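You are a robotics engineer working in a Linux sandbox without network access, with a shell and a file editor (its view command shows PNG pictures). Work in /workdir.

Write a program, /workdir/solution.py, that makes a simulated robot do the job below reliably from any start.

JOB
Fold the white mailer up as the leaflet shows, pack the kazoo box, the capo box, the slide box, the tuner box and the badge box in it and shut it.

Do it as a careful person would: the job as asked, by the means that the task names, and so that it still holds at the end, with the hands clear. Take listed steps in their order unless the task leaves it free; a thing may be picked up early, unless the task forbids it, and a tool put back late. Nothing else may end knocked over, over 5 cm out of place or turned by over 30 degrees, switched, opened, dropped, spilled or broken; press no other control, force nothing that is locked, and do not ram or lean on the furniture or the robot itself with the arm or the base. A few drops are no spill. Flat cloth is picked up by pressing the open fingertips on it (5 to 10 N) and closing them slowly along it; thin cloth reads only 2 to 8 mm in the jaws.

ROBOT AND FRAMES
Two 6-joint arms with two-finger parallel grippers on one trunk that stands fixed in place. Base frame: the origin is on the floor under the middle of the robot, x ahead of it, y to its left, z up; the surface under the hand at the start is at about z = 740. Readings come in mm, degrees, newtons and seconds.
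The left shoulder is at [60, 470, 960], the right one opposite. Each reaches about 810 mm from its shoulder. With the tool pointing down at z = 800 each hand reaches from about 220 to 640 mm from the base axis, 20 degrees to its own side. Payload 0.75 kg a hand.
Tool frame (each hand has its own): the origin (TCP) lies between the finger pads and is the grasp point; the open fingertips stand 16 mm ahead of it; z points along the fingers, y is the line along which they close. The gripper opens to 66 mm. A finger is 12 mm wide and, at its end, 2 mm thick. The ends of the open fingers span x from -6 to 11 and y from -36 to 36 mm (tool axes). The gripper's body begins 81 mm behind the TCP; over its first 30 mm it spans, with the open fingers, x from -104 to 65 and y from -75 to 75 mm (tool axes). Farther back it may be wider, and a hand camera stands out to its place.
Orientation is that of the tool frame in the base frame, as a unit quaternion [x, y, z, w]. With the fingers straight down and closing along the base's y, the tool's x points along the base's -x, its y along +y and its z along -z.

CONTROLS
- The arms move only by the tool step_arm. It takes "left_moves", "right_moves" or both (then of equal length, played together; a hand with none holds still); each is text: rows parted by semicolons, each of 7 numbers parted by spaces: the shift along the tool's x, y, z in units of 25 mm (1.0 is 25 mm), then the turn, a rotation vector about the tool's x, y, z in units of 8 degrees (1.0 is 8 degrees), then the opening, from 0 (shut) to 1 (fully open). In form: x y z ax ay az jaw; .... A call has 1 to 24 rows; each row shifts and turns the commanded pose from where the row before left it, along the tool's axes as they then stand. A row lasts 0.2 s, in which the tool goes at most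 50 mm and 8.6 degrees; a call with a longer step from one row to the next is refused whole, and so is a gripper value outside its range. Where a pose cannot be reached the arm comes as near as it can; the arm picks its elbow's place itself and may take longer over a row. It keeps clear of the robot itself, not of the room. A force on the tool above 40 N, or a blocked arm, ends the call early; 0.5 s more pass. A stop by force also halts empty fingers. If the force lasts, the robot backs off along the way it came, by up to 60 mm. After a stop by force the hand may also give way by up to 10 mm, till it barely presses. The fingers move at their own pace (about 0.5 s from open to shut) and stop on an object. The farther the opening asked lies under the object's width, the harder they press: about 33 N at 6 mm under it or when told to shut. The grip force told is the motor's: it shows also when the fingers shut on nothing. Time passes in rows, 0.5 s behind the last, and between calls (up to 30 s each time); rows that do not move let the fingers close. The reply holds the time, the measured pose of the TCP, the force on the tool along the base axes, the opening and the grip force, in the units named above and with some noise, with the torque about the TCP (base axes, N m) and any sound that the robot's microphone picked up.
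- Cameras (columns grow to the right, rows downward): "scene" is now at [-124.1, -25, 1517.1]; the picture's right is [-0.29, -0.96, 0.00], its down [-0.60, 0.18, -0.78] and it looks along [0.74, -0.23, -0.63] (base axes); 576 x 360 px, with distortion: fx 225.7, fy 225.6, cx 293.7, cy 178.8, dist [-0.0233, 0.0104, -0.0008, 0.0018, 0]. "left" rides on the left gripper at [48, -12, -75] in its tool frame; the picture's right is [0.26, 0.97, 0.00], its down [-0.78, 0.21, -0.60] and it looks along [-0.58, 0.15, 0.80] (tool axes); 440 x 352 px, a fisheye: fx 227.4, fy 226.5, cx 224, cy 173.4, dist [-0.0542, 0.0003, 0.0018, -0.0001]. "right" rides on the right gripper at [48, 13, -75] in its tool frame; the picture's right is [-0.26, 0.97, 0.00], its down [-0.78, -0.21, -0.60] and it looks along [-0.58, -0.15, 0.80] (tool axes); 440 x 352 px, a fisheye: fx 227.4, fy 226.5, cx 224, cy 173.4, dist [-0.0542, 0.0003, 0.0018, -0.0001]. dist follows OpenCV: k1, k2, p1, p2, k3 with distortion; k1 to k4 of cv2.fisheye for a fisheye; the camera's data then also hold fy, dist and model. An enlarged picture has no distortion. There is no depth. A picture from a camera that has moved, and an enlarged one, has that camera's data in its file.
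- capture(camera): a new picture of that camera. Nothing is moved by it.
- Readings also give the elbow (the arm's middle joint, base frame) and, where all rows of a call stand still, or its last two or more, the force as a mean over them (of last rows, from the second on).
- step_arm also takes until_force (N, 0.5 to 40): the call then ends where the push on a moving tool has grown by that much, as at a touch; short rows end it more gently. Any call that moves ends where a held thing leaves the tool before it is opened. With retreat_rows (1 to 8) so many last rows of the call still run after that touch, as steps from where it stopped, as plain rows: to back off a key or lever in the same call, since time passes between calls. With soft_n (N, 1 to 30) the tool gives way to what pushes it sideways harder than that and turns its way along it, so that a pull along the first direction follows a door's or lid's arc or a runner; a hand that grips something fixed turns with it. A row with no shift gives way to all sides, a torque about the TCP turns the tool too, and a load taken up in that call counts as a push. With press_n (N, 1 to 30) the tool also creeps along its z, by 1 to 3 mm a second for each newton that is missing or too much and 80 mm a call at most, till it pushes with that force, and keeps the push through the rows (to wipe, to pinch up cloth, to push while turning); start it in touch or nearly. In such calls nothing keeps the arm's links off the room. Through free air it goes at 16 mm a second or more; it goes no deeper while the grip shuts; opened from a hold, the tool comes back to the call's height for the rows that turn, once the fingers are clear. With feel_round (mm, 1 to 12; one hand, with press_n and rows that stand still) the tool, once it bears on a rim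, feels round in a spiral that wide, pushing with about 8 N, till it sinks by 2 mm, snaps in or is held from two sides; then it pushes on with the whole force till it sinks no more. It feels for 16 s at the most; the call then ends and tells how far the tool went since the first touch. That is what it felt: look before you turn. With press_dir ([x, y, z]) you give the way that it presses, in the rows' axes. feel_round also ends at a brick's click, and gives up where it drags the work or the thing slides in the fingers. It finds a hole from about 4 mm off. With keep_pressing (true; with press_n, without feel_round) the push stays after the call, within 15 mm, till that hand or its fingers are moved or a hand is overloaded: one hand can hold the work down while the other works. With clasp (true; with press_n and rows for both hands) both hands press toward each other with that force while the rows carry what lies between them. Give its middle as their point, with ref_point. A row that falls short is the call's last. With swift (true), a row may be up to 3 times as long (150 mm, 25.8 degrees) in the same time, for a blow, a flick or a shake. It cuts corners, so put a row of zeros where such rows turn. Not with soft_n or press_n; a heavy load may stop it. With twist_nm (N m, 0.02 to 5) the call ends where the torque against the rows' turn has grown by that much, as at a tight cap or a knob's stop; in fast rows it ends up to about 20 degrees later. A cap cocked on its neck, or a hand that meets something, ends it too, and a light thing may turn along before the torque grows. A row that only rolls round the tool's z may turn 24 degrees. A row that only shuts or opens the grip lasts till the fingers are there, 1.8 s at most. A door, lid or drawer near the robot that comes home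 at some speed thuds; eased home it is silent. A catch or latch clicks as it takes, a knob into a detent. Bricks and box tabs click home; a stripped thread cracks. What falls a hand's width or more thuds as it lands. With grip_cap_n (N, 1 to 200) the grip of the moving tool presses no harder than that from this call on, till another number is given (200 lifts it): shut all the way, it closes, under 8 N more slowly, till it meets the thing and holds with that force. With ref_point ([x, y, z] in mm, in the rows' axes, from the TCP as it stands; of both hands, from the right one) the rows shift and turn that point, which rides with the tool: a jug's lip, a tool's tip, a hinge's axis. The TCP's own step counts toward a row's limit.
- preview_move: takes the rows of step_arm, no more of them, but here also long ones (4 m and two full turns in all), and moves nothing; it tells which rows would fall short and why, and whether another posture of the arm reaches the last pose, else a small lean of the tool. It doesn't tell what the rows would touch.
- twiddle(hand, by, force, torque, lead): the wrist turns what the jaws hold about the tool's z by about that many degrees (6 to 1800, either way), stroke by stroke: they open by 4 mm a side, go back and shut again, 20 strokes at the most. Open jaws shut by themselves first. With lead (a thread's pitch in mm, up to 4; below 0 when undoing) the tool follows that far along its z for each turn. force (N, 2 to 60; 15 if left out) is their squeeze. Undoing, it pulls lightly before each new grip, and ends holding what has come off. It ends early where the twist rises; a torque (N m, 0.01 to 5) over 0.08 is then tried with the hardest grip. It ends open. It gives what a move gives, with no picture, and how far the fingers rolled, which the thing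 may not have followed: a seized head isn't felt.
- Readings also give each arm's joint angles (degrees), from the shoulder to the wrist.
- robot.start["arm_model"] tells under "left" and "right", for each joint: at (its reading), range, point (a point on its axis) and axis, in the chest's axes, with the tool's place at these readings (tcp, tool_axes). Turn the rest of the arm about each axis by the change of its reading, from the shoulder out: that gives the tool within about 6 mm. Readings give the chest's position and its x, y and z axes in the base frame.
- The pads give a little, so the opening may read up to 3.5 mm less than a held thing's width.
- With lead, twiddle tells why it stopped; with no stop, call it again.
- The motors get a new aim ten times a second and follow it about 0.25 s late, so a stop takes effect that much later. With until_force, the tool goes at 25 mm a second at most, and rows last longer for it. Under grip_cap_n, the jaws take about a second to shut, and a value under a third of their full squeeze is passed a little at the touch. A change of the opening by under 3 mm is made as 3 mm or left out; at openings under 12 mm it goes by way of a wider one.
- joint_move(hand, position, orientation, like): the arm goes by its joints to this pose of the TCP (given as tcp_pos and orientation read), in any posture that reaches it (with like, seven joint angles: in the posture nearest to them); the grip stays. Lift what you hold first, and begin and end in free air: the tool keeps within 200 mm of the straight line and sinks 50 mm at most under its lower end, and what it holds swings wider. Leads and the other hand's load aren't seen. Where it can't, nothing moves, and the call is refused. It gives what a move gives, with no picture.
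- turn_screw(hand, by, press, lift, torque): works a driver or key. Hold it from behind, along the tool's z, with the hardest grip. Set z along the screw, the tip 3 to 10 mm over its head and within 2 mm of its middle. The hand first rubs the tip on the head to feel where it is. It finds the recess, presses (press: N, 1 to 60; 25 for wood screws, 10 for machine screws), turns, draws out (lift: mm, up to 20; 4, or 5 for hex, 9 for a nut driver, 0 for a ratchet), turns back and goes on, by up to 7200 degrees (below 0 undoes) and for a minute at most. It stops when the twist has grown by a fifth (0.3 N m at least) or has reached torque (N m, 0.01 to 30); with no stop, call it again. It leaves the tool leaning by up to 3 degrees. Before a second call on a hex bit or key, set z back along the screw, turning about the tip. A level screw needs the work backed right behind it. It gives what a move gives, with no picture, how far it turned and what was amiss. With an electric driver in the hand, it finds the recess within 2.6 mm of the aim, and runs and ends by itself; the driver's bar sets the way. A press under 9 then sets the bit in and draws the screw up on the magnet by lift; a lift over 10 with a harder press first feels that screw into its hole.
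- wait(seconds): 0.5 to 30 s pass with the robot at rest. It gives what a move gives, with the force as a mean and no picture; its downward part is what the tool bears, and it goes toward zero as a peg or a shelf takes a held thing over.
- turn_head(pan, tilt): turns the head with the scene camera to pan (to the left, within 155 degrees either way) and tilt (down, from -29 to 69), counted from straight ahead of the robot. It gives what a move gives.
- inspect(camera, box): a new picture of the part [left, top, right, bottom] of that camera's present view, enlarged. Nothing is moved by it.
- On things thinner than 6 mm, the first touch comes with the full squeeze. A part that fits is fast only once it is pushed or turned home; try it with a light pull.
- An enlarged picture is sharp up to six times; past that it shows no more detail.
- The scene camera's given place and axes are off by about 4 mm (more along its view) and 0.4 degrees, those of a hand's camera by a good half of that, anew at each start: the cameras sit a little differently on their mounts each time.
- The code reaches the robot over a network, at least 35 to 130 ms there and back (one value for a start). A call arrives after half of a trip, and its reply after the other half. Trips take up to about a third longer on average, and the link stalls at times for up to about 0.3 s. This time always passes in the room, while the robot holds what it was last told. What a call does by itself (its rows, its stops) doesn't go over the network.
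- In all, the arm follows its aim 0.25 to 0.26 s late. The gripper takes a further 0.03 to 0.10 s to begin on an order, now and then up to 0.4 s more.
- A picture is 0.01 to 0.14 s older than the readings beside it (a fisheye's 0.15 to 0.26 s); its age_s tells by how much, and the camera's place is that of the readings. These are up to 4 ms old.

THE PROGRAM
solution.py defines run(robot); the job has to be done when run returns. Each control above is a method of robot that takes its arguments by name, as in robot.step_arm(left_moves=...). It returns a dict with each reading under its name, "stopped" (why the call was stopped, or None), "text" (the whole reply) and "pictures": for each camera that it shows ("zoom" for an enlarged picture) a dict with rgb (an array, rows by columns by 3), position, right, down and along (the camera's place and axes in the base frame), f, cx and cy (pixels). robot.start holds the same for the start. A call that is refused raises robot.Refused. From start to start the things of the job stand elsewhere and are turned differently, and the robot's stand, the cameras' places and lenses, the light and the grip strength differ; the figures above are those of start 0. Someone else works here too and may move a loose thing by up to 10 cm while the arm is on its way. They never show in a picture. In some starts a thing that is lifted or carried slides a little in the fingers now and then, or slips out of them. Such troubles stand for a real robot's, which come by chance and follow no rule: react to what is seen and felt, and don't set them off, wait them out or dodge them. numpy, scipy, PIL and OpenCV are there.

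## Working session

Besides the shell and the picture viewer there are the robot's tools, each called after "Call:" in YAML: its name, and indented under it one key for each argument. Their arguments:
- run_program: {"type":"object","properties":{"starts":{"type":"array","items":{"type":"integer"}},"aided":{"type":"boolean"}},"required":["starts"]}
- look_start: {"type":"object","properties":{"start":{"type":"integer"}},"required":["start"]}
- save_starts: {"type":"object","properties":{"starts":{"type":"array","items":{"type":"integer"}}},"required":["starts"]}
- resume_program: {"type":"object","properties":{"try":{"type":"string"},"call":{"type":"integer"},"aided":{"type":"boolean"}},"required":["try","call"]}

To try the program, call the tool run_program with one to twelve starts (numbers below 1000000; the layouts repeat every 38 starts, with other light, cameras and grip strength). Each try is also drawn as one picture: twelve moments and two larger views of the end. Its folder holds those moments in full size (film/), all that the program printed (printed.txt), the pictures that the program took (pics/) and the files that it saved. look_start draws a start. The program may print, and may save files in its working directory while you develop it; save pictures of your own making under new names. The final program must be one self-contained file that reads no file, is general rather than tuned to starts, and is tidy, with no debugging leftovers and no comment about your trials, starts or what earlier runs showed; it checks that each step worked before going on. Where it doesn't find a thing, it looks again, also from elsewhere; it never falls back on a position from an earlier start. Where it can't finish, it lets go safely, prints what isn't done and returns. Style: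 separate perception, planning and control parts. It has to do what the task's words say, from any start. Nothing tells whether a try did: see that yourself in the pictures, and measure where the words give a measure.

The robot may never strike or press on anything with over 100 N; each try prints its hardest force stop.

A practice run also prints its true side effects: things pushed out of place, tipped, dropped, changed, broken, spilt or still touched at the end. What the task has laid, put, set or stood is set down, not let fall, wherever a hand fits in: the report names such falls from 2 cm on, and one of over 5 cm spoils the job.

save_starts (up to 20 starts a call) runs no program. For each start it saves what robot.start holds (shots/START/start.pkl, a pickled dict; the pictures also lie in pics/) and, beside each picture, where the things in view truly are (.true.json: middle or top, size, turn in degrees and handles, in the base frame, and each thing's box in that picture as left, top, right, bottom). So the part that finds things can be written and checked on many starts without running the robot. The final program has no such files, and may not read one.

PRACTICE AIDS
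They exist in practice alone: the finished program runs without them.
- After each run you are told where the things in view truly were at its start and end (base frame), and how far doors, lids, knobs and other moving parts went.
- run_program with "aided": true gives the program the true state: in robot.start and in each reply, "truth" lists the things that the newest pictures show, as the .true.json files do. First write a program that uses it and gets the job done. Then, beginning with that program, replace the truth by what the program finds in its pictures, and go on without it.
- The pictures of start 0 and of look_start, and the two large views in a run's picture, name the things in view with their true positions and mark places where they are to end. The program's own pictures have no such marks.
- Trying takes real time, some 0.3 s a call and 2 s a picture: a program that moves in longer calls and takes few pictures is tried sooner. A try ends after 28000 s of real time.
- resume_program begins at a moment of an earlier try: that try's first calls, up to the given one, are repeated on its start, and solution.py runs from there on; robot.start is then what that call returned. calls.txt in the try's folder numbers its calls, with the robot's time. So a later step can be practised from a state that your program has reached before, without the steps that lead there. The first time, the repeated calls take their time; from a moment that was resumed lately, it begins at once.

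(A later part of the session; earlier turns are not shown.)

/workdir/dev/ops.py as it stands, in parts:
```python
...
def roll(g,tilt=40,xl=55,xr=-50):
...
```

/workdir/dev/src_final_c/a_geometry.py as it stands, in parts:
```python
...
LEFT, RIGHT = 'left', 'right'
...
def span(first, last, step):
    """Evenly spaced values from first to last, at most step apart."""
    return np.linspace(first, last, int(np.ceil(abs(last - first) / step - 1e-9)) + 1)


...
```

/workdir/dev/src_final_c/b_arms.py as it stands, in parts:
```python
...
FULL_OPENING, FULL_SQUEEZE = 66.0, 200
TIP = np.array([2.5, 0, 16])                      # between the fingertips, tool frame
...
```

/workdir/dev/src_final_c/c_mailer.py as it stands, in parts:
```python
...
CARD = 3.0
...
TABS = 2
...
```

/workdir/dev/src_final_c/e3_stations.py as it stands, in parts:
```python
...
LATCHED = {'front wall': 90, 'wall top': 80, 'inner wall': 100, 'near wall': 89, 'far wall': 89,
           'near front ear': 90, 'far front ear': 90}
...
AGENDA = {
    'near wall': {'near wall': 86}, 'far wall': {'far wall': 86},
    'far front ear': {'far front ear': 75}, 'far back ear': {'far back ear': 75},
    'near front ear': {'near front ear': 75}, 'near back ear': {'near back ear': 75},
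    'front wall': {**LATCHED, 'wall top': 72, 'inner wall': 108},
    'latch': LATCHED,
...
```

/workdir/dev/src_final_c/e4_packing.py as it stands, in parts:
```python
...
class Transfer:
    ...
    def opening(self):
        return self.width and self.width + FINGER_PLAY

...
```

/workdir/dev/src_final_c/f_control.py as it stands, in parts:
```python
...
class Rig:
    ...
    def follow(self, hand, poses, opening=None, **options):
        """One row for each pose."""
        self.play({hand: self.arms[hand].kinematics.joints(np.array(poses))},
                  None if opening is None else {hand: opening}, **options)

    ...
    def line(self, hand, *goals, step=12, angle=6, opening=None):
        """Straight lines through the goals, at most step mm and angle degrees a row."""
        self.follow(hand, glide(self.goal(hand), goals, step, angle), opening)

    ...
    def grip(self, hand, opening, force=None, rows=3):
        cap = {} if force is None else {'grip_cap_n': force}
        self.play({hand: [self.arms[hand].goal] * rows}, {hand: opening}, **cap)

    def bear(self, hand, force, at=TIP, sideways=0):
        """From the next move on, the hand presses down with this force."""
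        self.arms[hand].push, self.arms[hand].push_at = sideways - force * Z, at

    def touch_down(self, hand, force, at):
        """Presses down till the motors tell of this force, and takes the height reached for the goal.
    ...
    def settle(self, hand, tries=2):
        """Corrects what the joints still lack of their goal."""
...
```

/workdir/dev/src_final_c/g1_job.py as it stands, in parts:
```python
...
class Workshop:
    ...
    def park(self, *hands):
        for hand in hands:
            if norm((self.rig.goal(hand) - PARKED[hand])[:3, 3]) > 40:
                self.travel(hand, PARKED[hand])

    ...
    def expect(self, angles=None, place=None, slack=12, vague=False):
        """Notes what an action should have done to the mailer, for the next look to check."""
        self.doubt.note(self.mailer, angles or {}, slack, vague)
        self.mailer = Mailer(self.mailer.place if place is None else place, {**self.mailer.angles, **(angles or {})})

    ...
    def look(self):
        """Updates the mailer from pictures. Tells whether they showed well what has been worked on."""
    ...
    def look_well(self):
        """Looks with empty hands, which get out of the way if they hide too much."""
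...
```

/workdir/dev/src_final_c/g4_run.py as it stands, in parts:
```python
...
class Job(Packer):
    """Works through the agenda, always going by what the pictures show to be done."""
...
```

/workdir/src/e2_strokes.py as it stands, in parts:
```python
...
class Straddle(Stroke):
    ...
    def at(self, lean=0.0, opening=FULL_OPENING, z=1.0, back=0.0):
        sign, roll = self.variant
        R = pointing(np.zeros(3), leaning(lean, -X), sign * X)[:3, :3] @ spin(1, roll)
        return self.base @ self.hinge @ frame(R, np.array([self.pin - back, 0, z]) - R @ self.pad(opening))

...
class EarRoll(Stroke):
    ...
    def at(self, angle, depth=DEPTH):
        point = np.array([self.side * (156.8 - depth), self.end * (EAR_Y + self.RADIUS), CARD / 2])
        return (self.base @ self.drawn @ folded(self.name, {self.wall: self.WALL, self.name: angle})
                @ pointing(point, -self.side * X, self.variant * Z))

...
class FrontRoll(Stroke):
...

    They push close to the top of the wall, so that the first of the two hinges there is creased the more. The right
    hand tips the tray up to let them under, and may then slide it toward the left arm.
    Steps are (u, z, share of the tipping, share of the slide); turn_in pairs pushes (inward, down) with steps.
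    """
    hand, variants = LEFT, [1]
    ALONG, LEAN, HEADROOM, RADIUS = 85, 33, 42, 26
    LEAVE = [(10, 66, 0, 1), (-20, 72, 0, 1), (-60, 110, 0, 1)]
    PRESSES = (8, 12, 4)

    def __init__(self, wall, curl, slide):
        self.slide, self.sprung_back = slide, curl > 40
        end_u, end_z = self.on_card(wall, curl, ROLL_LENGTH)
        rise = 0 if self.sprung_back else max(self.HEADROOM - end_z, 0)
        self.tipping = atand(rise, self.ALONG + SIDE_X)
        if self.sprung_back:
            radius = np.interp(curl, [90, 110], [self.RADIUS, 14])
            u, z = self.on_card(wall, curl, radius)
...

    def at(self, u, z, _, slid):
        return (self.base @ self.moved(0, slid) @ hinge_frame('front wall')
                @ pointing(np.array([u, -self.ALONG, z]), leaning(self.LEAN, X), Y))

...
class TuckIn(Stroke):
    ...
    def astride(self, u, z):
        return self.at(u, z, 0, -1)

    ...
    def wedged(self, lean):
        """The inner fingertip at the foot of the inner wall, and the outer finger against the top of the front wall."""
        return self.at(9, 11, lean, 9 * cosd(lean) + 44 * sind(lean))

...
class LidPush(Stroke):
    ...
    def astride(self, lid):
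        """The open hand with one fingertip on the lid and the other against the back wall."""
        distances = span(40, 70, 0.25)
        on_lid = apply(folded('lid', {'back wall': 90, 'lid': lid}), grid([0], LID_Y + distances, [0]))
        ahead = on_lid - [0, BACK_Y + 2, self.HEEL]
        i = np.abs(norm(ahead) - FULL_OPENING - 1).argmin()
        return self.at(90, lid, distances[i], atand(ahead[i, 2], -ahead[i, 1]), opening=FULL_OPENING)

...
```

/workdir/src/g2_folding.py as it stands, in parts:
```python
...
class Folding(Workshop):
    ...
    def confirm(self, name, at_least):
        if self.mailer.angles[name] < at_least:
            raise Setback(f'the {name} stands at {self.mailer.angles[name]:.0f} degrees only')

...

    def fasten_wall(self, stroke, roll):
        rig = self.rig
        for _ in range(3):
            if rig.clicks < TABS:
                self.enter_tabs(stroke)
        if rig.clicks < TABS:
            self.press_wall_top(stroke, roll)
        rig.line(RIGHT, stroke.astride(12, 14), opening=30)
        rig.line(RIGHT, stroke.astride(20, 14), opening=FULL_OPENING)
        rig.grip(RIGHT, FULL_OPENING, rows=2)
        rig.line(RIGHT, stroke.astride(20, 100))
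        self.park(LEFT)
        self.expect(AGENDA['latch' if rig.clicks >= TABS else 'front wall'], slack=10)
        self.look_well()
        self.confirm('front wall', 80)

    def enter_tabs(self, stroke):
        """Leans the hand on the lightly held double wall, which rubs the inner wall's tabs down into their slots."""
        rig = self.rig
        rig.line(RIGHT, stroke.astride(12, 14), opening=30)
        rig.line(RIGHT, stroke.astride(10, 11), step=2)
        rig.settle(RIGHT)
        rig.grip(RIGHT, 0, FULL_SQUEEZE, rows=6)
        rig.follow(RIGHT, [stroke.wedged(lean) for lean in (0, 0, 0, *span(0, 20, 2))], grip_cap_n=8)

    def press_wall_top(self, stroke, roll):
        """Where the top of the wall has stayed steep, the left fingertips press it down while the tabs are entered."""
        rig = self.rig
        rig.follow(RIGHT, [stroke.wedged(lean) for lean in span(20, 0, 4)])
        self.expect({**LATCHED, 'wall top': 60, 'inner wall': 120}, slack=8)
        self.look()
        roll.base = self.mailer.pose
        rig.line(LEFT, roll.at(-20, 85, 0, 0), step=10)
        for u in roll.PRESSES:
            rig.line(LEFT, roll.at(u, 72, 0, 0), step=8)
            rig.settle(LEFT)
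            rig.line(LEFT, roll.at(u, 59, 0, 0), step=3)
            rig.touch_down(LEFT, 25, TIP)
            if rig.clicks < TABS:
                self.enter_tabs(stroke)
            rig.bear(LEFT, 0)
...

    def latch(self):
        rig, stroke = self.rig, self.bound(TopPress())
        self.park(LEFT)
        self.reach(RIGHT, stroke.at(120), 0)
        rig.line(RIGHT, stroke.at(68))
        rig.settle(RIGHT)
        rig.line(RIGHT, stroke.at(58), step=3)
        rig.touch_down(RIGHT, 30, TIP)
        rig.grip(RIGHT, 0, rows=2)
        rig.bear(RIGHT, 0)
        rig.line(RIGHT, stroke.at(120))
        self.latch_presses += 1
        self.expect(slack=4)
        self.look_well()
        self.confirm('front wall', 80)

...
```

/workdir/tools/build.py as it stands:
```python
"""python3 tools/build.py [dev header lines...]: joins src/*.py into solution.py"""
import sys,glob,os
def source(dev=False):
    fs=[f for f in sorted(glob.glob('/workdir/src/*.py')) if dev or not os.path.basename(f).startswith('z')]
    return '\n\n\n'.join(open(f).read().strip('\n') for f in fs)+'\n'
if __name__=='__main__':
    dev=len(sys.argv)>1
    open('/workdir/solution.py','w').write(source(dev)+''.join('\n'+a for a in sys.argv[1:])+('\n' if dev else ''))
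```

```bash
cd /workdir; cut -c1-190 runs/138_start158/notes.txt
```

```text
resumed 132_start158 572
roll_front_wall @572 t=991
  look 576 (365,-259,184.1) FW=51 wt=33 iw=71 nw=84 nfe=83 nbe=75 fw=85 ffe=83 fbe=73 ERR [1.2 0.7 0. ] {'nfe': -10}
  look 589 (369,-259,183.8) FW=74 wt=42 iw=76 nw=88 nfe=88 ffe=88 unclear ERR [-1.   0.2 -0. ] {'wt': -4, 'nfe': -15}
  look 596 (370,-258,184.2) iw=82 nw=90 unclear ERR [ 0.7  0.5 -0. ] {'FW': -7}
tuck_in @598 t=1033
    600 75 40 82 90 90 t0  in 60,123 out -1,140 l15 d62 g0 F4,-0 in 16,58 out 16,58 l-33 d0 g26 F2,8
  look 601 (370,-258,184.2) fw=90 unclear ERR [0.5 0.4 0. ] {'FW': -7}
    604 75 40 82 90 90 t0  in 36,77 out -27,80 l3 d62 g0 F-2,3 in 16,58 out 16,58 l-33 d0 g26 F6,9
    606 75 40 82 90 90 t0  in 38,76 out -25,80 l3 d62 g0 F-6,-3 in 17,58 out 17,58 l-33 d0 g26 F5,7
    608 75 40 82 90 90 t0  in 38,77 out -26,81 l3 d62 g0 F-6,-2 in 16,58 out 16,58 l-33 d0 g25 F4,8
    610 80 15 110 90 90 t0  in 28,45 out -11,46 l2 d38 g20 F10,28 in 20,55 out 20,55 l-32 d0 g25 F3,6
mark fasten_wall 616 t=1061.1
  look 655 (372,-258,183.9) FW=90 wt=58 iw=120 unclear ERR [ 0.5 -0.4  0.1] {'wt': 10}
    660 90 60 120 88 88 t0  in 8,9 out -2,8 l-0 d9 g6 F4,1 in 7,71 out 7,71 l-33 d0 g26 F-17,1
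    662 90 60 120 88 88 t0  in 8,9 out -2,8 l-0 d9 g6 F4,2 in 9,71 out 9,71 l-33 d0 g26 F-19,1
    664 90 60 120 88 88 t0  in 8,8 out -2,8 l-0 d9 g5 F4,2 in 7,70 out 7,70 l-33 d0 g26 F20,-3
    666 90 60 120 88 88 t0  in 8,8 out -2,8 l-0 d9 g5 F4,2 in 8,62 out 8,62 l-33 d0 g26 F-9,7
    668 90 60 119 88 88 t0  in 8,8 out -2,8 l-0 d9 g5 F2,0 in 9,61 out 9,61 l-33 d0 g26 F12,16
    670 90 60 119 88 88 t0  in 8,8 out -2,8 l-0 d9 g6 F3,0 in 8,61 out 8,61 l-33 d0 g26 F-12,21
    672 90 61 119 88 88 t0  in 8,8 out -2,8 l-1 d9 g6 F2,-1 in 9,61 out 9,61 l-33 d0 g26 F10,28
  touch rise 2.0 push 23 reads 28 in 6
    674 90 60 96 88 88 t0  in 29,11 out -2,11 l-0 d30 g0 F-6,0 in 9,61 out 9,61 l-33 d0 g26 F9,29
    676 90 60 98 88 88 t0  in 27,9 out -4,9 l-0 d30 g1 F8,2 in 9,61 out 9,61 l-33 d0 g26 F9,28
    678 90 60 98 88 88 t0  in 27,10 out -5,9 l-0 d30 g1 F4,-5 in 8,61 out 8,61 l-33 d0 g26 F7,28
    680 90 60 100 88 88 t0  in 25,11 out -7,11 l0 d30 g1 F-6,-4 in 8,61 out 8,61 l-33 d0 g26 F7,28
    682 90 68 112 88 88 t1  in 8,11 out -1,11 l0 d8 g33 F-6,-0 in 7,61 out 7,61 l-33 d0 g26 F7,28
    684 90 68 112 88 88 t0  in 8,10 out -11,17 l20 d19 g9 F-4,-1 in 9,60 out 9,60 l-33 d0 g26 F5,26
    686 90 67 112 88 88 t1  in 8,12 out -11,19 l20 d19 g7 F-3,-3 in 10,70 out 10,70 l-33 d0 g26 F-3,-4
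    688 90 67 113 88 88 t1  in 8,12 out -11,19 l20 d19 g8 F-3,-3 in 14,73 out 14,73 l-33 d0 g26 F-19,0
    690 90 67 113 88 88 t1  in 8,12 out -11,19 l20 d19 g7 F-2,-3 in 14,73 out 14,73 l-33 d0 g26 F21,-2
    692 90 67 113 88 88 t1  in 8,13 out -11,19 l20 d18 g8 F-3,-3 in 14,71 out 14,71 l-33 d0 g25 F22,-2
    694 90 67 113 88 88 t1  in 8,13 out -11,19 l20 d18 g7 F-3,-3 in 15,62 out 15,62 l-34 d0 g26 F8,4
    696 90 66 113 88 88 t1  in 9,13 out -10,20 l20 d19 g9 F-3,-6 in 16,58 out 16,58 l-33 d0 g26 F8,13
    698 90 67 113 88 88 t1  in 9,13 out -10,20 l20 d19 g8 F-2,-6 in 16,57 out 16,57 l-33 d0 g26 F17,26
  touch rise -1.6 push 20 reads 26 in 4
    700 89 73 99 88 88 t0  in 28,13 out -3,13 l0 d30 g0 F6,2 in 15,56 out 15,56 l-33 d0 g25 F19,25
    702 89 73 99 88 88 t0  in 25,11 out -6,11 l-0 d30 g0 F2,2 in 15,56 out 15,56 l-33 d0 g25 F18,26
    704 89 73 99 88 88 t1  in 26,10 out -6,10 l-0 d30 g0 F6,1 in 15,56 out 15,56 l-33 d0 g25 F17,25
    706 89 73 99 88 88 t1  in 26,12 out -5,12 l0 d30 g0 F-3,-4 in 15,56 out 15,56 l-33 d0 g26 F17,25
    708 90 70 110 88 88 t1  in 7,13 out -2,13 l1 d8 g33 F-4,-1 in 17,56 out 17,56 l-33 d0 g26 F13,25
heard 709 click, click
    710 90 80 100 89 89 t0  in 7,10 out -12,17 l20 d19 g9 F-8,-1 in 18,55 out 18,55 l-33 d0 g26 F5,23
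    712 90 80 100 89 89 t1  in 8,13 out -11,20 l20 d19 g8 F-5,-4 in 21,72 out 21,72 l-33 d0 g26 F8,-4
  look 727 (368,-254,182.3) wt=79 iw=100 
let_go @728 t=1156
end 729 cpu 19
```

```bash
cd /workdir; grep -n "^61[4-8] " runs/138_start158/calls.txt | cut -c1-100; cat >> src/zz_exp.py <<'E'
def skip_first_tabs():
    f = Job.enter_tabs; n = [0]
    def g(w, s):
        n[0] += 1
        if n[0] > 2: f(w, s)
    Job.enter_tabs = g
E
python3 tools/build.py "from_mark('138_start158','fasten_wall')" "skip_first_tabs()" "FrontRoll.PRESSES=(3,3,7,7,7)" "watch('press_wall_top','front wall',FRONT,rows=24,top=66,hands=(RIGHT,LEFT))"
```

```text
614:614 1059.7 s inspect
615:615 1061.1 s step_arm
616:616 1061.2 s inspect
617:617 1062.5 s step_arm
618:618 1062.7 s inspect
```

Call:
resume_program:
  try: "138_start158"
  call: 616
  aided: true

```text
start 158: the program ran to its end; ended at 1188 s after 141 calls; force stops 0; side effects: none; picture: runs/139_start158/film.png
truly, at the start (base frame, mm): white mailer middle [302.0, -416.0, 741.0], turned 156.0 degrees; kazoo box middle [217.0, 66.0, 760.0], turned 102.0 degrees; white mailer inside top [301.0, -418.0, 743.0], turned 156.0 degrees; capo box middle [289.0, 77.0, 759.0], turned 95.0 degrees; slide box middle [361.0, 88.0, 761.0], turned 104.0 degrees; tuner box middle [444.0, 56.0, 760.0], turned 96.0 degrees; badge box middle [430.0, 143.0, 758.0], turned 103.0 degrees; mailer leaflet middle [619.0, -315.0, 873.0], turned -74.0 degrees; white mailer left front ear middle [471.0, -363.0, 741.0], turned to -0.0 degrees (shut 90.0, open 0.0); order board middle [333.0, 84.0, 744.0], turned 99.0 degrees; white mailer wall top middle [362.0, -281.0, 741.0], turned to -0.0 degrees (shut 90.0,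 open 0.0); white mailer front wall middle [350.0, -308.0, 741.0], turned to -0.0 degrees (shut 90.0, open 0.0); white mailer inner wall middle [374.0, -254.0, 741.0], turned to 0.0 degrees (shut 90.0, open 0.0); white mailer left side middle [423.0, -471.0, 741.0], turned to 0.0 degrees (shut 90.0, open 0.0); white mailer right front ear middle [228.0, -255.0, 741.0], turned to -0.0 degrees (shut 90.0, open 0.0); white mailer left back ear middle [375.0, -578.0, 741.0], turned to 0.0 degrees (shut 90.0, open 0.0)
truly, at the end (base frame, mm): white mailer middle [377.0, -258.0, 742.0], turned -177.0 degrees; kazoo box middle [217.0, 66.0, 760.0], turned 102.0 degrees; white mailer inside top [377.0, -260.0, 743.0], turned -177.0 degrees; capo box middle [289.0, 77.0, 759.0], turned 95.0 degrees; slide box middle [361.0, 88.0, 761.0], turned 104.0 degrees; tuner box middle [444.0, 56.0, 760.0], turned 96.0 degrees; badge box middle [430.0, 143.0, 758.0], turned 103.0 degrees; white mailer right lid wing middle [267.0, -499.0, 742.0], turned to 0.4 degrees (shut 90.0, open 0.0); white mailer lid middle [389.0, -489.0, 741.0], turned to 0.0 degrees (shut 90.0, open 0.0); white mailer lid flap middle [395.0, -597.0, 742.0], turned to 0.1 degrees (shut 90.0, open 0.0); white mailer right back ear middle [303.0, -358.0, 769.0], turned to 74.7 degrees (shut 90.0, open 0.0); white mailer back wall middle [383.0, -376.0, 742.0], turned to -0.0 degrees (shut 90.0, open 0.0); white mailer left back ear middle [461.0, -350.0, 769.0], turned to 72.6 degrees (shut 90.0, open 0.0); white mailer left lid wing middle [512.0, -486.0, 742.0], turned to 1.1 degrees (shut 90.0, open 0.0); white mailer right side middle [270.0, -264.0, 768.0], turned to 88.9 degrees (shut 90.0, open 0.0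)
truly, parts that move: white mailer left front ear turns from 90 (shut) to 0 (open) degrees: -0 at the start, -0 to 90 on the way, 89.6 at the end; white mailer wall top turns from 90 (shut) to 0 (open) degrees: -0 at the start, -0 to 81.7 on the way, 79.9 at the end; white mailer front wall turns from 90 (shut) to 0 (open) degrees: -0 at the start, -0 to 90.5 on the way, 89.5 at the end; white mailer inner wall turns from 90 (shut) to 0 (open) degrees: 0 at the start, 0 to 122.1 on the way, 99.2 at the end; white mailer left side turns from 90 (shut) to 0 (open) degrees: 0 at the start, 0 to 89.9 on the way, 88.9 at the end; white mailer right front ear turns from 90 (shut) to 0 (open) degrees: -0 at the start, -0 to 90 on the way, 89.6 at the end; white mailer left back ear turns from 90 (shut) to 0 (open) degrees: 0 at the start, 0 to 72.8 on the way, 72.6 at the end; white mailer back wall turns from 90 (shut) to 0 (open) degrees: -0.2 at the start, -1.1 to 3.1 on the way, -0 at the end
clicks 2
```

```bash
cd /workdir; cut -c1-190 runs/139_start158/notes.txt
```

```text
  look 625 (373,-257,183.8) FW=90 wt=57 iw=121 nw=89 nfe=90 nbe=75 fw=89 ffe=90 fbe=73 unclear ERR [ 0.3 -0.4  0. ] {'wt': 10}
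    634 90 60 120 t0  in 8,10 out -2,10 l-0 d9 g7 F4,1 in 2,59 out 2,59 l-33 d0 g26 F4,2
    636 90 60 120 t0  in 8,10 out -2,10 l-0 d9 g6 F-1,-0 in 2,58 out 2,58 l-33 d0 g26 F13,14
    638 90 60 119 t0  in 9,10 out -1,10 l-0 d9 g6 F-0,4 in 3,58 out 3,58 l-33 d0 g26 F13,23
  touch rise -0.8 push 20 reads 23 in 4
    640 90 57 98 t0  in 30,14 out -1,14 l-0 d30 g1 F-7,-5 in 3,58 out 3,58 l-33 d0 g25 F11,23
    642 90 57 99 t0  in 28,12 out -3,12 l-0 d30 g1 F6,4 in 3,58 out 3,58 l-33 d0 g25 F9,25
    644 90 57 101 t0  in 27,11 out -4,11 l0 d30 g1 F4,3 in 3,58 out 3,58 l-33 d0 g26 F9,24
    646 90 58 101 t0  in 26,11 out -5,11 l0 d30 g0 F7,3 in 3,58 out 3,58 l-33 d0 g26 F8,25
    648 90 61 119 t1  in 7,11 out -2,11 l0 d8 g33 F3,2 in 0,58 out 0,58 l-33 d0 g26 F7,24
    650 90 61 119 t0  in 7,10 out -11,17 l20 d19 g12 F-6,-7 in 1,57 out 1,57 l-33 d0 g26 F7,22
    658 90 60 119 t1  in 8,13 out -11,20 l20 d19 g7 F-3,-6 in 3,61 out 3,61 l-33 d0 g26 F-7,7
    660 90 60 119 t1  in 8,13 out -11,20 l20 d19 g8 F-3,-6 in 3,59 out 3,59 l-33 d0 g26 F13,13
    662 90 60 119 t1  in 8,13 out -11,20 l20 d19 g8 F-4,-5 in 3,58 out 3,58 l-33 d0 g26 F3,23
  touch rise -0.6 push 21 reads 23 in 4
    664 90 57 98 t0  in 29,14 out -2,14 l0 d30 g1 F7,3 in 3,58 out 3,58 l-33 d0 g26 F7,26
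    666 90 57 101 t0  in 26,11 out -5,11 l0 d30 g0 F8,3 in 3,58 out 3,58 l-33 d0 g26 F9,25
    668 90 57 101 t0  in 26,11 out -5,11 l-0 d30 g0 F7,3 in 3,58 out 3,58 l-33 d0 g26 F6,25
    670 90 60 119 t1  in 8,10 out -1,10 l-0 d8 g33 F3,2 in 1,58 out 1,58 l-33 d0 g26 F7,24
    672 90 61 119 t0  in 9,10 out -10,16 l20 d19 g7 F-5,-6 in 2,57 out 2,57 l-33 d0 g26 F5,23
    680 90 60 119 t0  in 8,11 out -11,18 l20 d19 g8 F-0,-6 in 9,62 out 9,62 l-34 d0 g26 F7,8
    682 90 60 119 t1  in 8,12 out -11,18 l20 d19 g7 F-3,-7 in 9,62 out 9,62 l-34 d0 g26 F5,13
    684 90 61 119 t1  in 8,12 out -11,19 l20 d19 g7 F-3,-6 in 8,61 out 8,61 l-33 d0 g26 F1,19
    686 90 61 119 t1  in 8,12 out -11,19 l20 d19 g7 F-2,-7 in 8,61 out 8,61 l-33 d0 g26 F5,30
  touch rise 2.0 push 26 reads 30 in 6
    688 90 59 97 t0  in 27,14 out -4,14 l0 d30 g0 F7,2 in 8,61 out 8,61 l-33 d0 g26 F11,32
    690 90 60 100 t0  in 25,11 out -6,11 l0 d30 g0 F5,4 in 7,61 out 7,61 l-33 d0 g25 F11,33
    692 90 69 111 t1  in 7,11 out -2,11 l0 d8 g33 F5,3 in 7,60 out 7,60 l-33 d0 g26 F9,32
    694 90 70 110 t0  in 8,10 out -11,17 l20 d19 g7 F-5,-9 in 9,60 out 9,60 l-33 d0 g26 F7,31
    700 90 68 112 t1  in 8,13 out -11,19 l20 d19 g6 F-3,-5 in 11,64 out 11,64 l-34 d0 g26 F2,7
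    702 90 68 112 t1  in 7,12 out -12,19 l20 d19 g7 F-4,-6 in 10,62 out 10,62 l-34 d0 g25 F10,14
    704 90 68 112 t1  in 7,13 out -12,19 l20 d19 g7 F-3,-5 in 10,62 out 10,62 l-34 d0 g26 F17,20
    706 90 68 112 t1  in 7,13 out -12,20 l20 d19 g8 F-3,-6 in 10,62 out 10,62 l-34 d0 g25 F12,27
  touch rise 2.6 push 24 reads 27 in 6
    708 89 71 102 t0  in 24,13 out -7,13 l0 d30 g0 F7,2 in 9,61 out 9,61 l-34 d0 g26 F8,29
    710 89 72 102 t0  in 22,10 out -9,10 l-0 d30 g0 F2,2 in 9,61 out 9,61 l-34 d0 g26 F8,30
    712 89 72 102 t0  in 23,10 out -8,10 l-0 d30 g0 F-6,-5 in 9,61 out 9,61 l-34 d0 g26 F8,29
    714 89 72 102 t0  in 25,12 out -6,12 l0 d30 g0 F-7,-4 in 9,61 out 9,61 l-34 d0 g26 F7,28
    716 90 70 110 t1  in 7,12 out -2,12 l0 d8 g32 F-5,-0 in 8,61 out 8,61 l-34 d0 g26 F8,28
    718 90 78 102 t0  in 8,10 out -11,17 l20 d19 g8 F-7,-1 in 11,60 out 11,60 l-34 d0 g26 F7,26
    726 90 75 105 t1  in 8,13 out -11,20 l20 d19 g7 F-3,-4 in 11,63 out 10,63 l-34 d0 g25 F-7,6
    728 90 75 105 t1  in 8,13 out -11,20 l20 d19 g8 F-4,-6 in 11,61 out 11,61 l-33 d0 g26 F-5,14
    730 90 75 105 t1  in 8,13 out -11,20 l20 d19 g8 F-4,-6 in 11,61 out 11,61 l-33 d0 g26 F5,21
    732 90 75 105 t1  in 8,13 out -11,20 l20 d19 g9 F-4,-7 in 11,61 out 11,61 l-33 d0 g26 F22,27
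  touch rise 2.1 push 24 reads 27 in 6
heard 733 click, click
    734 90 81 98 t1  in 27,13 out -4,13 l0 d30 g0 F6,2 in 9,60 out 9,60 l-33 d0 g26 F21,28
    736 90 81 98 t1  in 27,11 out -5,11 l-0 d30 g0 F7,2 in 9,60 out 9,60 l-33 d0 g26 F19,29
    738 90 81 98 t1  in 26,11 out -5,11 l-0 d30 g0 F5,3 in 9,60 out 9,60 l-33 d0 g26 F17,28
    740 90 81 98 t1  in 24,11 out -7,12 l0 d30 g0 F1,-4 in 9,60 out 9,60 l-33 d0 g26 F16,28
    742 90 81 99 t1  in 7,12 out -3,12 l0 d8 g33 F-4,-1 in 9,60 out 9,60 l-33 d0 g26 F15,29
    744 90 82 99 t0  in 7,11 out -11,18 l20 d19 g8 F-7,-1 in 10,60 out 10,60 l-33 d0 g26 F12,27
  look 755 (372,-255,183.4) wt=80 iw=99 
clicks 2
let_go @756 t=1183
end 757 cpu 7
```

```bash
cd /workdir; python3 tools/build.py "from_mark('138_start158','fasten_wall')" "skip_first_tabs()" "FrontRoll.PRESSES=(19,12,12,12)" "watch('press_wall_top','front wall',FRONT,rows=24,top=66,hands=(RIGHT,LEFT))"
```

```text
(no output)
```

Call:
resume_program:
  try: "138_start158"
  call: 616
  aided: true

```text
start 158: the program ran to its end; ended at 1122 s after 47 calls; force stops 0; side effects: none; picture: runs/140_start158/film.png
truly, at the start (base frame, mm): white mailer middle [302.0, -416.0, 741.0], turned 156.0 degrees; kazoo box middle [217.0, 66.0, 760.0], turned 102.0 degrees; white mailer inside top [301.0, -418.0, 743.0], turned 156.0 degrees; capo box middle [289.0, 77.0, 759.0], turned 95.0 degrees; slide box middle [361.0, 88.0, 761.0], turned 104.0 degrees; tuner box middle [444.0, 56.0, 760.0], turned 96.0 degrees; badge box middle [430.0, 143.0, 758.0], turned 103.0 degrees; mailer leaflet middle [619.0, -315.0, 873.0], turned -74.0 degrees; white mailer left front ear middle [471.0, -363.0, 741.0], turned to -0.0 degrees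 (shut 90.0, open 0.0); order board middle [333.0, 84.0, 744.0], turned 99.0 degrees; white mailer wall top middle [362.0, -281.0, 741.0], turned to -0.0 degrees (shut 90.0, open 0.0); white mailer front wall middle [350.0, -308.0, 741.0], turned to -0.0 degrees (shut 90.0, open 0.0); white mailer inner wall middle [374.0, -254.0, 741.0], turned to 0.0 degrees (shut 90.0, open 0.0); white mailer left side middle [423.0, -471.0, 741.0], turned to 0.0 degrees (shut 90.0, open 0.0); white mailer right front ear middle [228.0, -255.0, 741.0], turned to -0.0 degrees (shut 90.0, open 0.0); white mailer left back ear middle [375.0, -578.0, 741.0], turned to 0.0 degrees (shut 90.0, open 0.0)
truly, at the end (base frame, mm): white mailer middle [374.0, -257.0, 742.0], turned -178.0 degrees; kazoo box middle [217.0, 66.0, 760.0], turned 102.0 degrees; white mailer inside top [374.0, -259.0, 743.0], turned -178.0 degrees; capo box middle [289.0, 77.0, 759.0], turned 95.0 degrees; slide box middle [361.0, 88.0, 761.0], turned 104.0 degrees; tuner box middle [444.0, 56.0, 760.0], turned 96.0 degrees; badge box middle [430.0, 143.0, 758.0], turned 103.0 degrees; white mailer right lid wing middle [259.0, -496.0, 742.0], turned to 0.5 degrees (shut 90.0, open 0.0); white mailer lid middle [381.0, -488.0, 741.0], turned to 0.0 degrees (shut 90.0, open 0.0); white mailer lid flap middle [385.0, -597.0, 742.0], turned to 0.0 degrees (shut 90.0, open 0.0); white mailer right back ear middle [299.0, -356.0, 769.0], turned to 74.7 degrees (shut 90.0, open 0.0); white mailer back wall middle [378.0, -376.0, 742.0], turned to -0.0 degrees (shut 90.0, open 0.0); white mailer left lid wing middle [504.0, -488.0, 742.0], turned to 1.1 degrees (shut 90.0, open 0.0); white mailer left back ear middle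 [456.0, -352.0, 768.0], turned to 72.6 degrees (shut 90.0, open 0.0); white mailer right side middle [267.0, -261.0, 768.0], turned to 89.0 degrees (shut 90.0, open 0.0)
truly, parts that move: white mailer left front ear turns from 90 (shut) to 0 (open) degrees: -0 at the start, -0 to -0 on the way, -0 at the end; white mailer wall top turns from 90 (shut) to 0 (open) degrees: -0 at the start, -0 to 82 on the way, 80.4 at the end; white mailer front wall turns from 90 (shut) to 0 (open) degrees: -0 at the start, -0 to 90.5 on the way, 89.5 at the end; white mailer inner wall turns from 90 (shut) to 0 (open) degrees: 0 at the start, 0 to 121.2 on the way, 98.7 at the end; white mailer left side turns from 90 (shut) to 0 (open) degrees: 0 at the start, 0 to 89.3 on the way, 89 at the end; white mailer right front ear turns from 90 (shut) to 0 (open) degrees: -0 at the start, -0 to 90 on the way, 89.6 at the end; white mailer left back ear turns from 90 (shut) to 0 (open) degrees: 0 at the start, 0 to 72.7 on the way, 72.6 at the end; white mailer right side turns from 90 (shut) to 0 (open) degrees: 89.2 at the start, 89 to 89.2 on the way, 89 at the end
clicks 2
```

```bash
cd /workdir; cut -c1-190 runs/140_start158/notes.txt
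```

```text
  look 625 (372,-258,184.0) FW=90 wt=59 iw=120 nw=89 nfe=90 nbe=75 fw=89 ffe=90 fbe=73 unclear ERR [ 1.  -0.8 -0.3] {'wt': 9} tilt 1
    633 90 60 120 t1  in 9,11 out -1,11 l-0 d9 g5 F3,1 in 20,58 out 20,58 l-33 d0 g25 F-0,3
    635 90 60 119 t1  in 9,11 out -1,11 l-0 d9 g6 F3,0 in 19,54 out 18,54 l-33 d0 g26 F20,12
    637 90 62 118 t1  in 8,11 out -2,11 l-0 d9 g6 F3,0 in 19,54 out 19,54 l-33 d0 g26 F8,21
    639 90 77 104 t3  in 7,11 out -3,11 l-0 d9 g7 F3,1 in 18,50 out 18,50 l-32 d0 g26 F-4,25
  touch rise -8.7 push 21 reads 25 in 6
heard 640 click, click
    641 90 80 99 t4  in 28,15 out -4,15 l0 d30 g1 F-8,-4 in 18,49 out 18,49 l-32 d0 g26 F-4,24
    643 90 80 99 t3  in 27,11 out -4,11 l0 d30 g0 F7,2 in 18,49 out 18,49 l-32 d0 g26 F-3,23
    645 90 80 99 t3  in 27,11 out -4,11 l-0 d30 g0 F7,1 in 19,49 out 19,49 l-32 d0 g26 F-4,26
    647 90 81 99 t3  in 7,11 out -3,11 l0 d9 g33 F2,2 in 20,49 out 20,49 l-32 d0 g26 F0,24
    649 90 82 98 t0  in 7,10 out -11,17 l20 d19 g8 F-7,-6 in 23,48 out 23,48 l-32 d0 g25 F0,24
  look 660 (369,-254,181.9) wt=80 iw=99 
clicks 2
let_go @662 t=1118
end 663 cpu 10
```

```bash
cd /workdir; python3 - <<'E'
p='src/g2_folding.py'; s=open(p).read()
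a=s.index("    def fasten_wall(self, stroke, roll):"); b=s.index("    def latch(self):")
s=s[:a]+'''    def fasten_wall(self, stroke, roll):
        """Gets the tabs of the pinched double wall into their slots, and lets go of it."""
        rig = self.rig
        thicknesses = [self.enter_tabs(stroke) for _ in range(4) if rig.clicks < TABS]
        if rig.clicks < TABS and thicknesses[-1] < 4 * CARD:
            self.press_wall_top(stroke, roll)
        rig.line(RIGHT, stroke.astride(12, 14), opening=30)
        rig.line(RIGHT, stroke.astride(20, 14), opening=FULL_OPENING)
        rig.grip(RIGHT, FULL_OPENING, rows=2)
        rig.line(RIGHT, stroke.astride(20, 100))
        self.park(LEFT)
        self.expect(AGENDA['latch' if rig.clicks >= TABS else 'front wall'], slack=10)
        self.look_well()
        self.confirm('front wall', 80)

    def enter_tabs(self, stroke):
        """Leans the hand on the lightly held double wall, which rubs the inner wall's tabs down into their slots.

        Returns how thick the wall was in the first, firm grip.
        """
        rig = self.rig
        rig.line(RIGHT, stroke.astride(12, 14), opening=30)
        rig.line(RIGHT, stroke.astride(10, 11), step=2)
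        rig.settle(RIGHT)
        rig.grip(RIGHT, 0, FULL_SQUEEZE, rows=6)
        thickness = rig.opening(RIGHT)
        rig.follow(RIGHT, [stroke.wedged(lean) for lean in (0, 0, 0, *span(0, 20, 2))], grip_cap_n=8)
        return thickness

    def press_wall_top(self, stroke, roll):
        """A steep wall top keeps the tabs too high: the left fingertips press it down while they are entered."""
        rig = self.rig
        rig.follow(RIGHT, [stroke.wedged(lean) for lean in span(20, 0, 4)])
        self.expect({**LATCHED, 'wall top': 60, 'inner wall': 120}, slack=8)
        self.look()
        roll.base = self.mailer.pose
        rig.line(LEFT, roll.at(-20, 85), step=10)
        for u in roll.PRESSES:
            rig.line(LEFT, roll.at(u, 72), step=8)
            rig.settle(LEFT)
            rig.line(LEFT, roll.at(u, 59), step=3)
            rig.touch_down(LEFT, 25, TIP)
            rig.grip(LEFT, 0, rows=2)
            if rig.clicks < TABS:
                self.enter_tabs(stroke)
            rig.bear(LEFT, 0)
            rig.line(LEFT, roll.at(u + 3, 72), step=8)
            if rig.clicks >= TABS:
                break
        rig.line(LEFT, roll.at(-20, 85), roll.at(-60, 110), step=10)

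'''+s[b:]
open(p,'w').write(s)
p='src/e2_strokes.py'; s=open(p).read()
s=s.replace("    PRESSES = (8, 12, 4)\n","    PRESSES = (14, 17, 11, 14, 19, 9)\n")
s=s.replace("    def at(self, u, z, _, slid):","    def at(self, u, z, _=0, slid=0):")
open(p,'w').write(s)
E
cat src/g3_packing.py; sed -n 1,155p src/e4_packing.py
```

```text
# ======================================================================================================
# The job: packing
# ======================================================================================================

class Packer(Folding):
    """Puts the boxes in the tray, one after the other."""
    PLAIN, FAINT = 0.64, 0.45       # merits of a box that is surely seen, and of one that barely is

    def __init__(self, robot):
        super().__init__(robot)
        self.packed, self.failed_grasps = [], []

    def others(self, item):
        return [box for name, box in self.boxes.items() if name != item.name]

    def box_views(self, item, hand):
        """Ever more pictures in which an item may be found: the head's first, then the hands' from above."""
        known, tray = self.boxes.get(item.name), self.mailer.pose[:3, 3]
        if hand:
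            yield self.hand_view(hand)
        if known:
            yield self.view(self.zoom(known.skin(), 25))
        self.park(LEFT, RIGHT)
        board = np.array([*np.argwhere(self.survey.board).mean(0) * CELL + [MAP_X[0], MAP_Y[0]], TABLE])
        likeliest = known.pose[:3, 3] if known else board
        spots = sorted(grid((330, 560), (-480, -240, 0, 240), [TABLE]), key=lambda spot: norm(spot - likeliest))
        for spot in [likeliest, tray, *spots]:
            yield self.view(self.zoom(spot + grid((-160, 160), (-160, 160), (0, 40)), 0))
        for spot in [likeliest, tray, *spots]:
            peek = plan_peek(self.kinematics(), self.room, spot)
            if peek:
                self.park(OTHER[peek[0]])
                self.travel(*peek, FULL_OPENING)
                yield self.hand_view(peek[0])

    def find(self, item, view):
        return BoxFinder(view, item, self.mailer, self.survey.board, self.others(item)).find(self.boxes.get(item.name))

    def locate(self, item, hand=None):
        """Finds an item, if need be far from where it was; a hand that is over it is asked first."""
        known, best = self.boxes.get(item.name), (None, self.FAINT)
        for view in self.box_views(item, hand):
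            box, merit = self.find(item, view)
            merit += 0.15 * bool(box and known and box.distance_from(known) < 8)
            best = max(best, (box, merit), key=lambda each: each[1])
            if merit > self.PLAIN:
                break
        if not best[0]:
            raise Setback(f'the {item.name} is not to be seen')
        self.boxes[item.name] = best[0]
        return best[0]

    def pack_next(self):
        """Takes the next box to its slot, or a part of the way there."""
        loose = [item for item in ITEMS if item.name not in self.packed]
        self.park(LEFT, RIGHT)
        for item in loose:
            self.locate(item)
        box, transfer = self.approach(self.boxes[loose[0].name])
        self.failed_grasps.append((transfer.hand, box.pose @ transfer.grasp))
        (self.carry_box if transfer.width else self.slide_box)(box, transfer)
        self.failed_grasps.clear()
        if transfer.into_tray:
            self.packed.append(box.item.name)
            self.check_tray()

    def approach(self, box):
        """Plans a transfer and brings its hand over the box, which the hand's camera then measures."""
        for _ in range(4):
            transfer = TransferPlanner(self.kinematics(), self.room, self.survey, self.mailer,
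                                       box, self.others(box.item), self.failed_grasps).plan()
            self.park(OTHER[transfer.hand])
            self.failed_grasps.append((transfer.hand, box.pose @ transfer.grasp))
            self.travel(transfer.hand, transfer.over(box.pose), transfer.opening)
            self.failed_grasps.pop()
            planned, box = box, self.locate(box.item, transfer.hand)
            if box.distance_from(planned) < 7 and abs((box.pose - planned.pose)[2, 3]) < 12:
                return box.turned_like(planned), transfer
        raise Setback(f'the {box.item.name} does not stay where it was seen')

    def slide_box(self, box, transfer):
        rig, hand, touch = self.rig, transfer.hand, box.pose @ transfer.grasp
        rig.line(hand, shift(z=14) @ touch)
        rig.settle(hand)
        self.last_look(box, hand)
        rig.line(hand, touch, step=4)
        rig.bear(hand, 7)
        rig.grip(hand, 0, rows=2)
        rig.line(hand, transfer.goal @ transfer.grasp, step=5)
        rig.bear(hand, 0)
        rig.line(hand, transfer.over(transfer.goal))
        self.park(hand)
        self.boxes[box.item.name] = Box(box.item, transfer.goal, box.size)
        if self.locate(box.item).distance_from(box) < 10:
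            raise Setback(f'the {box.item.name} did not slide')

    def carry_box(self, box, transfer):
        self.pick_up(box, transfer)
        try:
            self.deliver(box, transfer)
        except Setback:
            self.put_back(box, transfer)
            raise

    def last_look(self, box, hand):
        """The box as it is seen from right above it, where it has to be still."""
        seen, merit = self.find(box.item, self.hand_view(hand))
        if merit > (self.PLAIN + self.FAINT) / 2 and seen.distance_from(box) > 11:
            raise Setback(f'the {box.item.name} has been moved')
        return seen.turned_like(box) if merit > self.PLAIN and abs((seen.pose - box.pose)[2, 3]) < 3 else box

    def check_held(self, box, transfer):
        if abs(self.rig.opening(transfer.hand) + 1 - transfer.width) > 8:
            raise Setback(f'the {box.item.name} is not held')

    def pick_up(self, box, transfer):
        rig, hand, grasp = self.rig, transfer.hand, box.pose @ transfer.grasp
        if norm((rig.goal(hand) - transfer.over(box.pose))[:3, 3]) > 20:
            self.travel(hand, transfer.over(box.pose), transfer.opening)
        rig.line(hand, shift(z=30) @ grasp)
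        rig.settle(hand)
        grasp = self.last_look(box, hand).pose @ transfer.grasp
        rig.line(hand, shift(z=22) @ grasp, grasp, step=6)
        if (rig.pose(hand) - grasp)[2, 3] > 6:
            raise Setback(f'the fingers did not get down beside the {box.item.name}')
        rig.grip(hand, 0, 18, rows=6)
        self.check_held(box, transfer)

    def deliver(self, box, transfer):
        rig, hand, tray = self.rig, transfer.hand, self.mailer.pose
        rig.line(hand, shift(z=CARRY_HEIGHT) @ rig.goal(hand))
        self.check_held(box, transfer)
        self.travel(hand, transfer.over(transfer.goal), load=25)
        self.check_held(box, transfer)
        goal = transfer.goal
        if transfer.into_tray:
            self.look()
            goal = self.mailer.pose @ inverse(tray) @ goal
            if norm((goal - transfer.goal)[:3, 3]) > 20:
                raise Setback('the mailer has been moved')
        self.set_down(box, transfer, goal)

    def set_down(self, box, transfer, goal):
        rig, hand, pose = self.rig, transfer.hand, goal @ transfer.grasp
        rig.line(hand, transfer.over(goal), shift(z=22) @ pose)
        rig.settle(hand)
        rig.line(hand, shift(z=-1) @ pose, step=4)
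        self.check_held(box, transfer)
        rig.grip(hand, transfer.width + 12)
        rig.line(hand, shift(z=CARRY_HEIGHT + 10) @ pose)
        self.boxes[box.item.name] = Box(box.item, goal, box.size)

    def put_back(self, box, transfer):
        """Returns a box that is still held to where it was taken from."""
        rig, hand = self.rig, transfer.hand
        if rig.opening(hand) > 10:
            rig.line(hand, shift(z=max(TABLE + CARRY_HEIGHT + 20 - rig.goal(hand)[2, 3], 0)) @ rig.goal(hand))
            self.travel(hand, transfer.over(box.pose), load=25)
            self.set_down(box, transfer, box.pose)

    def check_tray(self):
        """Looks whether the last box, or when the tray is full every box, lies in its slot."""
        self.park(LEFT, RIGHT)
        self.expect(slack=4)
        self.look()
        for item in ITEMS:
            if item.name in self.packed[-1:] or len(self.packed) == len(ITEMS):
                box = self.locate(item)
                if min(box.distance_from(Box(item, slot, box.size)) for slot in slot_poses(item, self.mailer)) > 14:
                    self.packed.remove(item.name)
                    raise Setback(f'the {item.name} does not lie in its slot')
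# ======================================================================================================
# Planning: bringing a box to its slot
# ======================================================================================================

CARRY_HEIGHT, FINGER_PLAY = 72.0, 18.0
RELAY_PLACES = grid(span(290, 540, 25), span(-150, 250, 25), span(0, 330, 30))


@dataclass
class Transfer:
    hand: str
    grasp: np.ndarray       # the tool's pose in the box's frame
    width: float            # between the fingers; 0 if their shut tips slide the box
    goal: np.ndarray        # the box's pose at the end
    into_tray: bool

    @property
    def opening(self):
        return self.width and self.width + FINGER_PLAY

    def over(self, box_pose):
        """The tool's pose at carrying height above a box."""
        return shift(z=CARRY_HEIGHT) @ box_pose @ self.grasp


def grasps_of(size):
    """Tool poses in a box's frame, with the width between the fingers and the lean of the hand."""
    options = [(along, across, lean, sign) for along, across in ((X, Y), (Y, X))
               if across @ size < FULL_OPENING - FINGER_PLAY
               for lean in (0, 12, -12, 24, -24, 35, -35, 45, -45, 54, -54) for sign in (1, -1)]
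    poses = [pointing(along * (8 * sind(lean) - along @ size * np.trunc(lean / 34) * 0.2)
                      + (5.5 + 4 * abs(sind(lean))) * Z, leaning(lean, along), sign * across)
             for along, across, lean, sign in options]
    _, acrosses, leans, _ = zip(*options)
    return np.array(poses), np.array(acrosses) @ size, np.array(leans)


def touches_of(size):
    """Tool poses in a box's frame with the shut fingertips on its top, and the lean of the hand."""
    options = grid((0, -0.25, 0.25), (0, 20, 35, 48), span(0, 330, 30), (1, -1))
    poses = [pointing(size * [along, 0, 1] + (6 * sind(lean) - 1) * Z,
                      leaning(lean, spin(2, heading) @ X), sign * spin(2, heading) @ Y)
             for along, lean, heading, sign in options]
    return np.array(poses), options[:, 1] + 80 * np.abs(options[:, 0])


def plan_peek(arms, room, spot):
    """A hand and a pose from which its camera looks down on a spot of the table, or None."""
    poses, _, leans = grasps_of(np.array([40, 40, 20]))
    poses = shift(*spot + 30 * Z) @ poses @ shift(25, 0, -150)
    merits = {hand: np.minimum(ease(arm, room, poses[:, None]), 10) - 0.1 * np.abs(leans) for hand, arm in arms.items()}
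    hand = max(merits, key=lambda hand: merits[hand].max())
    return (hand, poses[merits[hand].argmax()]) if merits[hand].max() > 0 else None


def slot_poses(item, mailer):
    """The ways in which a box may lie in its slot."""
    turns = (90, 270, 0, 180) if item.size[0] - item.size[1] < 8 else (90, 270)
    return mailer.pose @ lying([(*item.slot, yaw) for yaw in turns], CARD)


class TransferPlanner:
    """Finds a hand that can take a box to its slot, or else to a place from which the other hand can.

    A box that is awkward to grasp is first slid to a better place. Grasps that have failed are avoided.
    """
    GOOD, AWKWARD, HOPELESS = 7.0, -2.5, -11.0

    def __init__(self, arms, room, survey, mailer, box, others, failures):
        self.arms, self.room, self.survey = arms, room, survey
        self.mailer, self.box, self.failures = mailer, box, failures
        self.grasps, self.widths, self.leans = grasps_of(box.size)
        self.card = apply(mailer.pose, shell(mailer.angles))
        self.obstacles = cKDTree(np.vstack([self.card] + [other.skin() for other in others]))

    def leeway(self, hand, poses, opening):
        """How well a hand comes down to each of these poses."""
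        paths = np.stack([poses, shift(z=CARRY_HEIGHT / 2) @ poses, shift(z=CARRY_HEIGHT) @ poses], -3)
        leeway = np.minimum(joint_leeway(joint_path(self.arms[hand], paths)).min(-1), AMPLE)
        some, spheres = leeway > -8, np.vstack([HAND_SPHERES, finger_spheres(opening)])
        body = apply(poses[some], HAND_SPHERES[:, :3])
        room, table = ((free - HAND_SPHERES[:, 3]).min(1) for free in (self.room.clearance(body), body[..., 2] - TABLE))
        things = self.obstacles.query(apply(paths[some], spheres[:, :3]), distance_upper_bound=60)[0] - spheres[:, 3]
        leeway[some] = np.min([leeway[some], room / 2, 1.5 * room, table / 2, things.min((1, 2)) + 4], 0)
        for failed_hand, failed in self.failures:
            gaps = poses - failed
            alike = (norm(gaps[..., :3, 3]) < 25) & (norm(gaps[..., :3, :3]).max(-1) < 0.3)
            leeway = np.where(alike & (hand == failed_hand), np.minimum(leeway, 3) - 4, leeway)
        return leeway

    def merits(self, hand, boxes):
        """How well a hand gets at boxes that lie at these poses, for each of them and each grasp."""
        merits = np.zeros((len(boxes), len(self.grasps)))
        for width in set(self.widths):
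            some = self.widths == width
            merits[:, some] = self.leeway(hand, boxes[:, None] @ self.grasps[some], width + FINGER_PLAY)
        return merits - 0.06 * np.abs(self.leans)

    def ground(self, places, margin):
        """For places of the box: whether it lies on the board, whether on the table, and the room round it."""
        rim = apply(lying(places), grid(span(-0.5, 0.5, 0.25), (-0.5, 0.5), [0]) * (self.box.size + 2 * margin))
        rows, columns = np.moveaxis(np.rint(map_cells(rim)).astype(int), -1, 0)
        on_table = (self.room.clearance(rim + 3 * Z).min(1) > 0) & (self.room.inset(rim).min(1) > 10)
        under_card = map_mask(cv2.convexHull(self.card[:, :2].astype(np.float32))[:, 0])
        room = np.where(under_card[rows, columns].any(1), 0, self.obstacles.query(rim + 18 * Z)[0].min(1))
        return self.survey.board[rows, columns].mean(1), on_table, room

    def relay_poses(self):
        """Free places on the table and on the board."""
        on_board, on_table, room = self.ground(RELAY_PLACES, 12)
        free = ((on_board == 1) | on_table) & (room > 18)
        return lying(RELAY_PLACES[free], TABLE + BOARD_HEIGHT * on_board[free, None])

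    def plan_slide(self):
        """The best way to slide the box, with its merit."""
        ways = np.array([distance * spin(2, heading) @ X
                         for distance in (30, 50, 75, 100, 125) for heading in range(0, 360, 20)])
        place = place_of(self.box.pose)
        on_board, on_table, _ = self.ground(place + ways, 0)
        room = np.min([self.ground(place + share * ways, 0)[2] for share in (0.25, 0.5, 0.75, 1)], 0)
        goals = frame(p=ways - on_table[:, None] * (self.box.pose[2, 3] - TABLE) * Z) @ self.box.pose
        worth = np.minimum(np.max([self.merits(hand, goals).max(1) for hand in SIDE], 0), 5) - norm(ways) / 50
        worth -= 20 * ((on_board < 0.75) & ~on_table) + np.maximum(6 - room, 0)
        (touches, oddness), options = touches_of(self.box.size), []
        for hand in SIDE:
            at_first = self.leeway(hand, self.box.pose @ touches, 0)
            for i in np.argsort(-worth)[:8]:
                merits = np.minimum(at_first, self.leeway(hand, goals[i] @ touches, 0)) - 0.03 * oddness
                options.append((min(merits.max(), worth[i]) + 0.05 * (merits.max() + worth[i]),
                                Transfer(hand, touches[merits.argmax()], 0, goals[i], False)))
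        return max(options, key=lambda option: option[0])

    def plan(self):
        slots, relays = slot_poses(self.box.item, self.mailer), self.relay_poses()
        taking = {hand: self.merits(hand, self.box.pose[None]) for hand in SIDE}
        easiest = max(merits.max() for merits in taking.values())
        if easiest < self.AWKWARD:
            merit, slide = self.plan_slide()
            if merit > max(easiest + 1, self.HOPELESS):
                return slide
        putting = {hand: self.merits(hand, slots) for hand in SIDE}
        options = [(np.minimum(taking[hand], putting[hand]), hand, slots) for hand in SIDE]
        if max(merits.max() for merits, _, _ in options) < self.GOOD and len(relays):
            at_relay = {hand: self.merits(hand, relays) for hand in SIDE}
            onward = np.max([np.minimum(at_relay[hand], putting[hand].max(0)).max(1) for hand in SIDE], 0)
            turns = turn_vector(relays @ inverse(self.box.pose))
            detour = norm((relays - self.box.pose)[:, :3, 3]) / 200 + norm(turns) / 200
            for hand in SIDE:
                merits = np.minimum(np.minimum(taking[hand], at_relay[hand]), onward[:, None])
                options.append((merits - 3 - detour[:, None], hand, relays))
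        merits, hand, goals = max(options, key=lambda option: option[0].max())
        if merits.max() < self.HOPELESS:
            raise Setback(f'the {self.box.item.name} is out of reach')
        goal, grasp = np.unravel_index(merits.argmax(), merits.shape)
        return Transfer(hand, self.grasps[grasp], self.widths[grasp], goals[goal], goals is slots)
```

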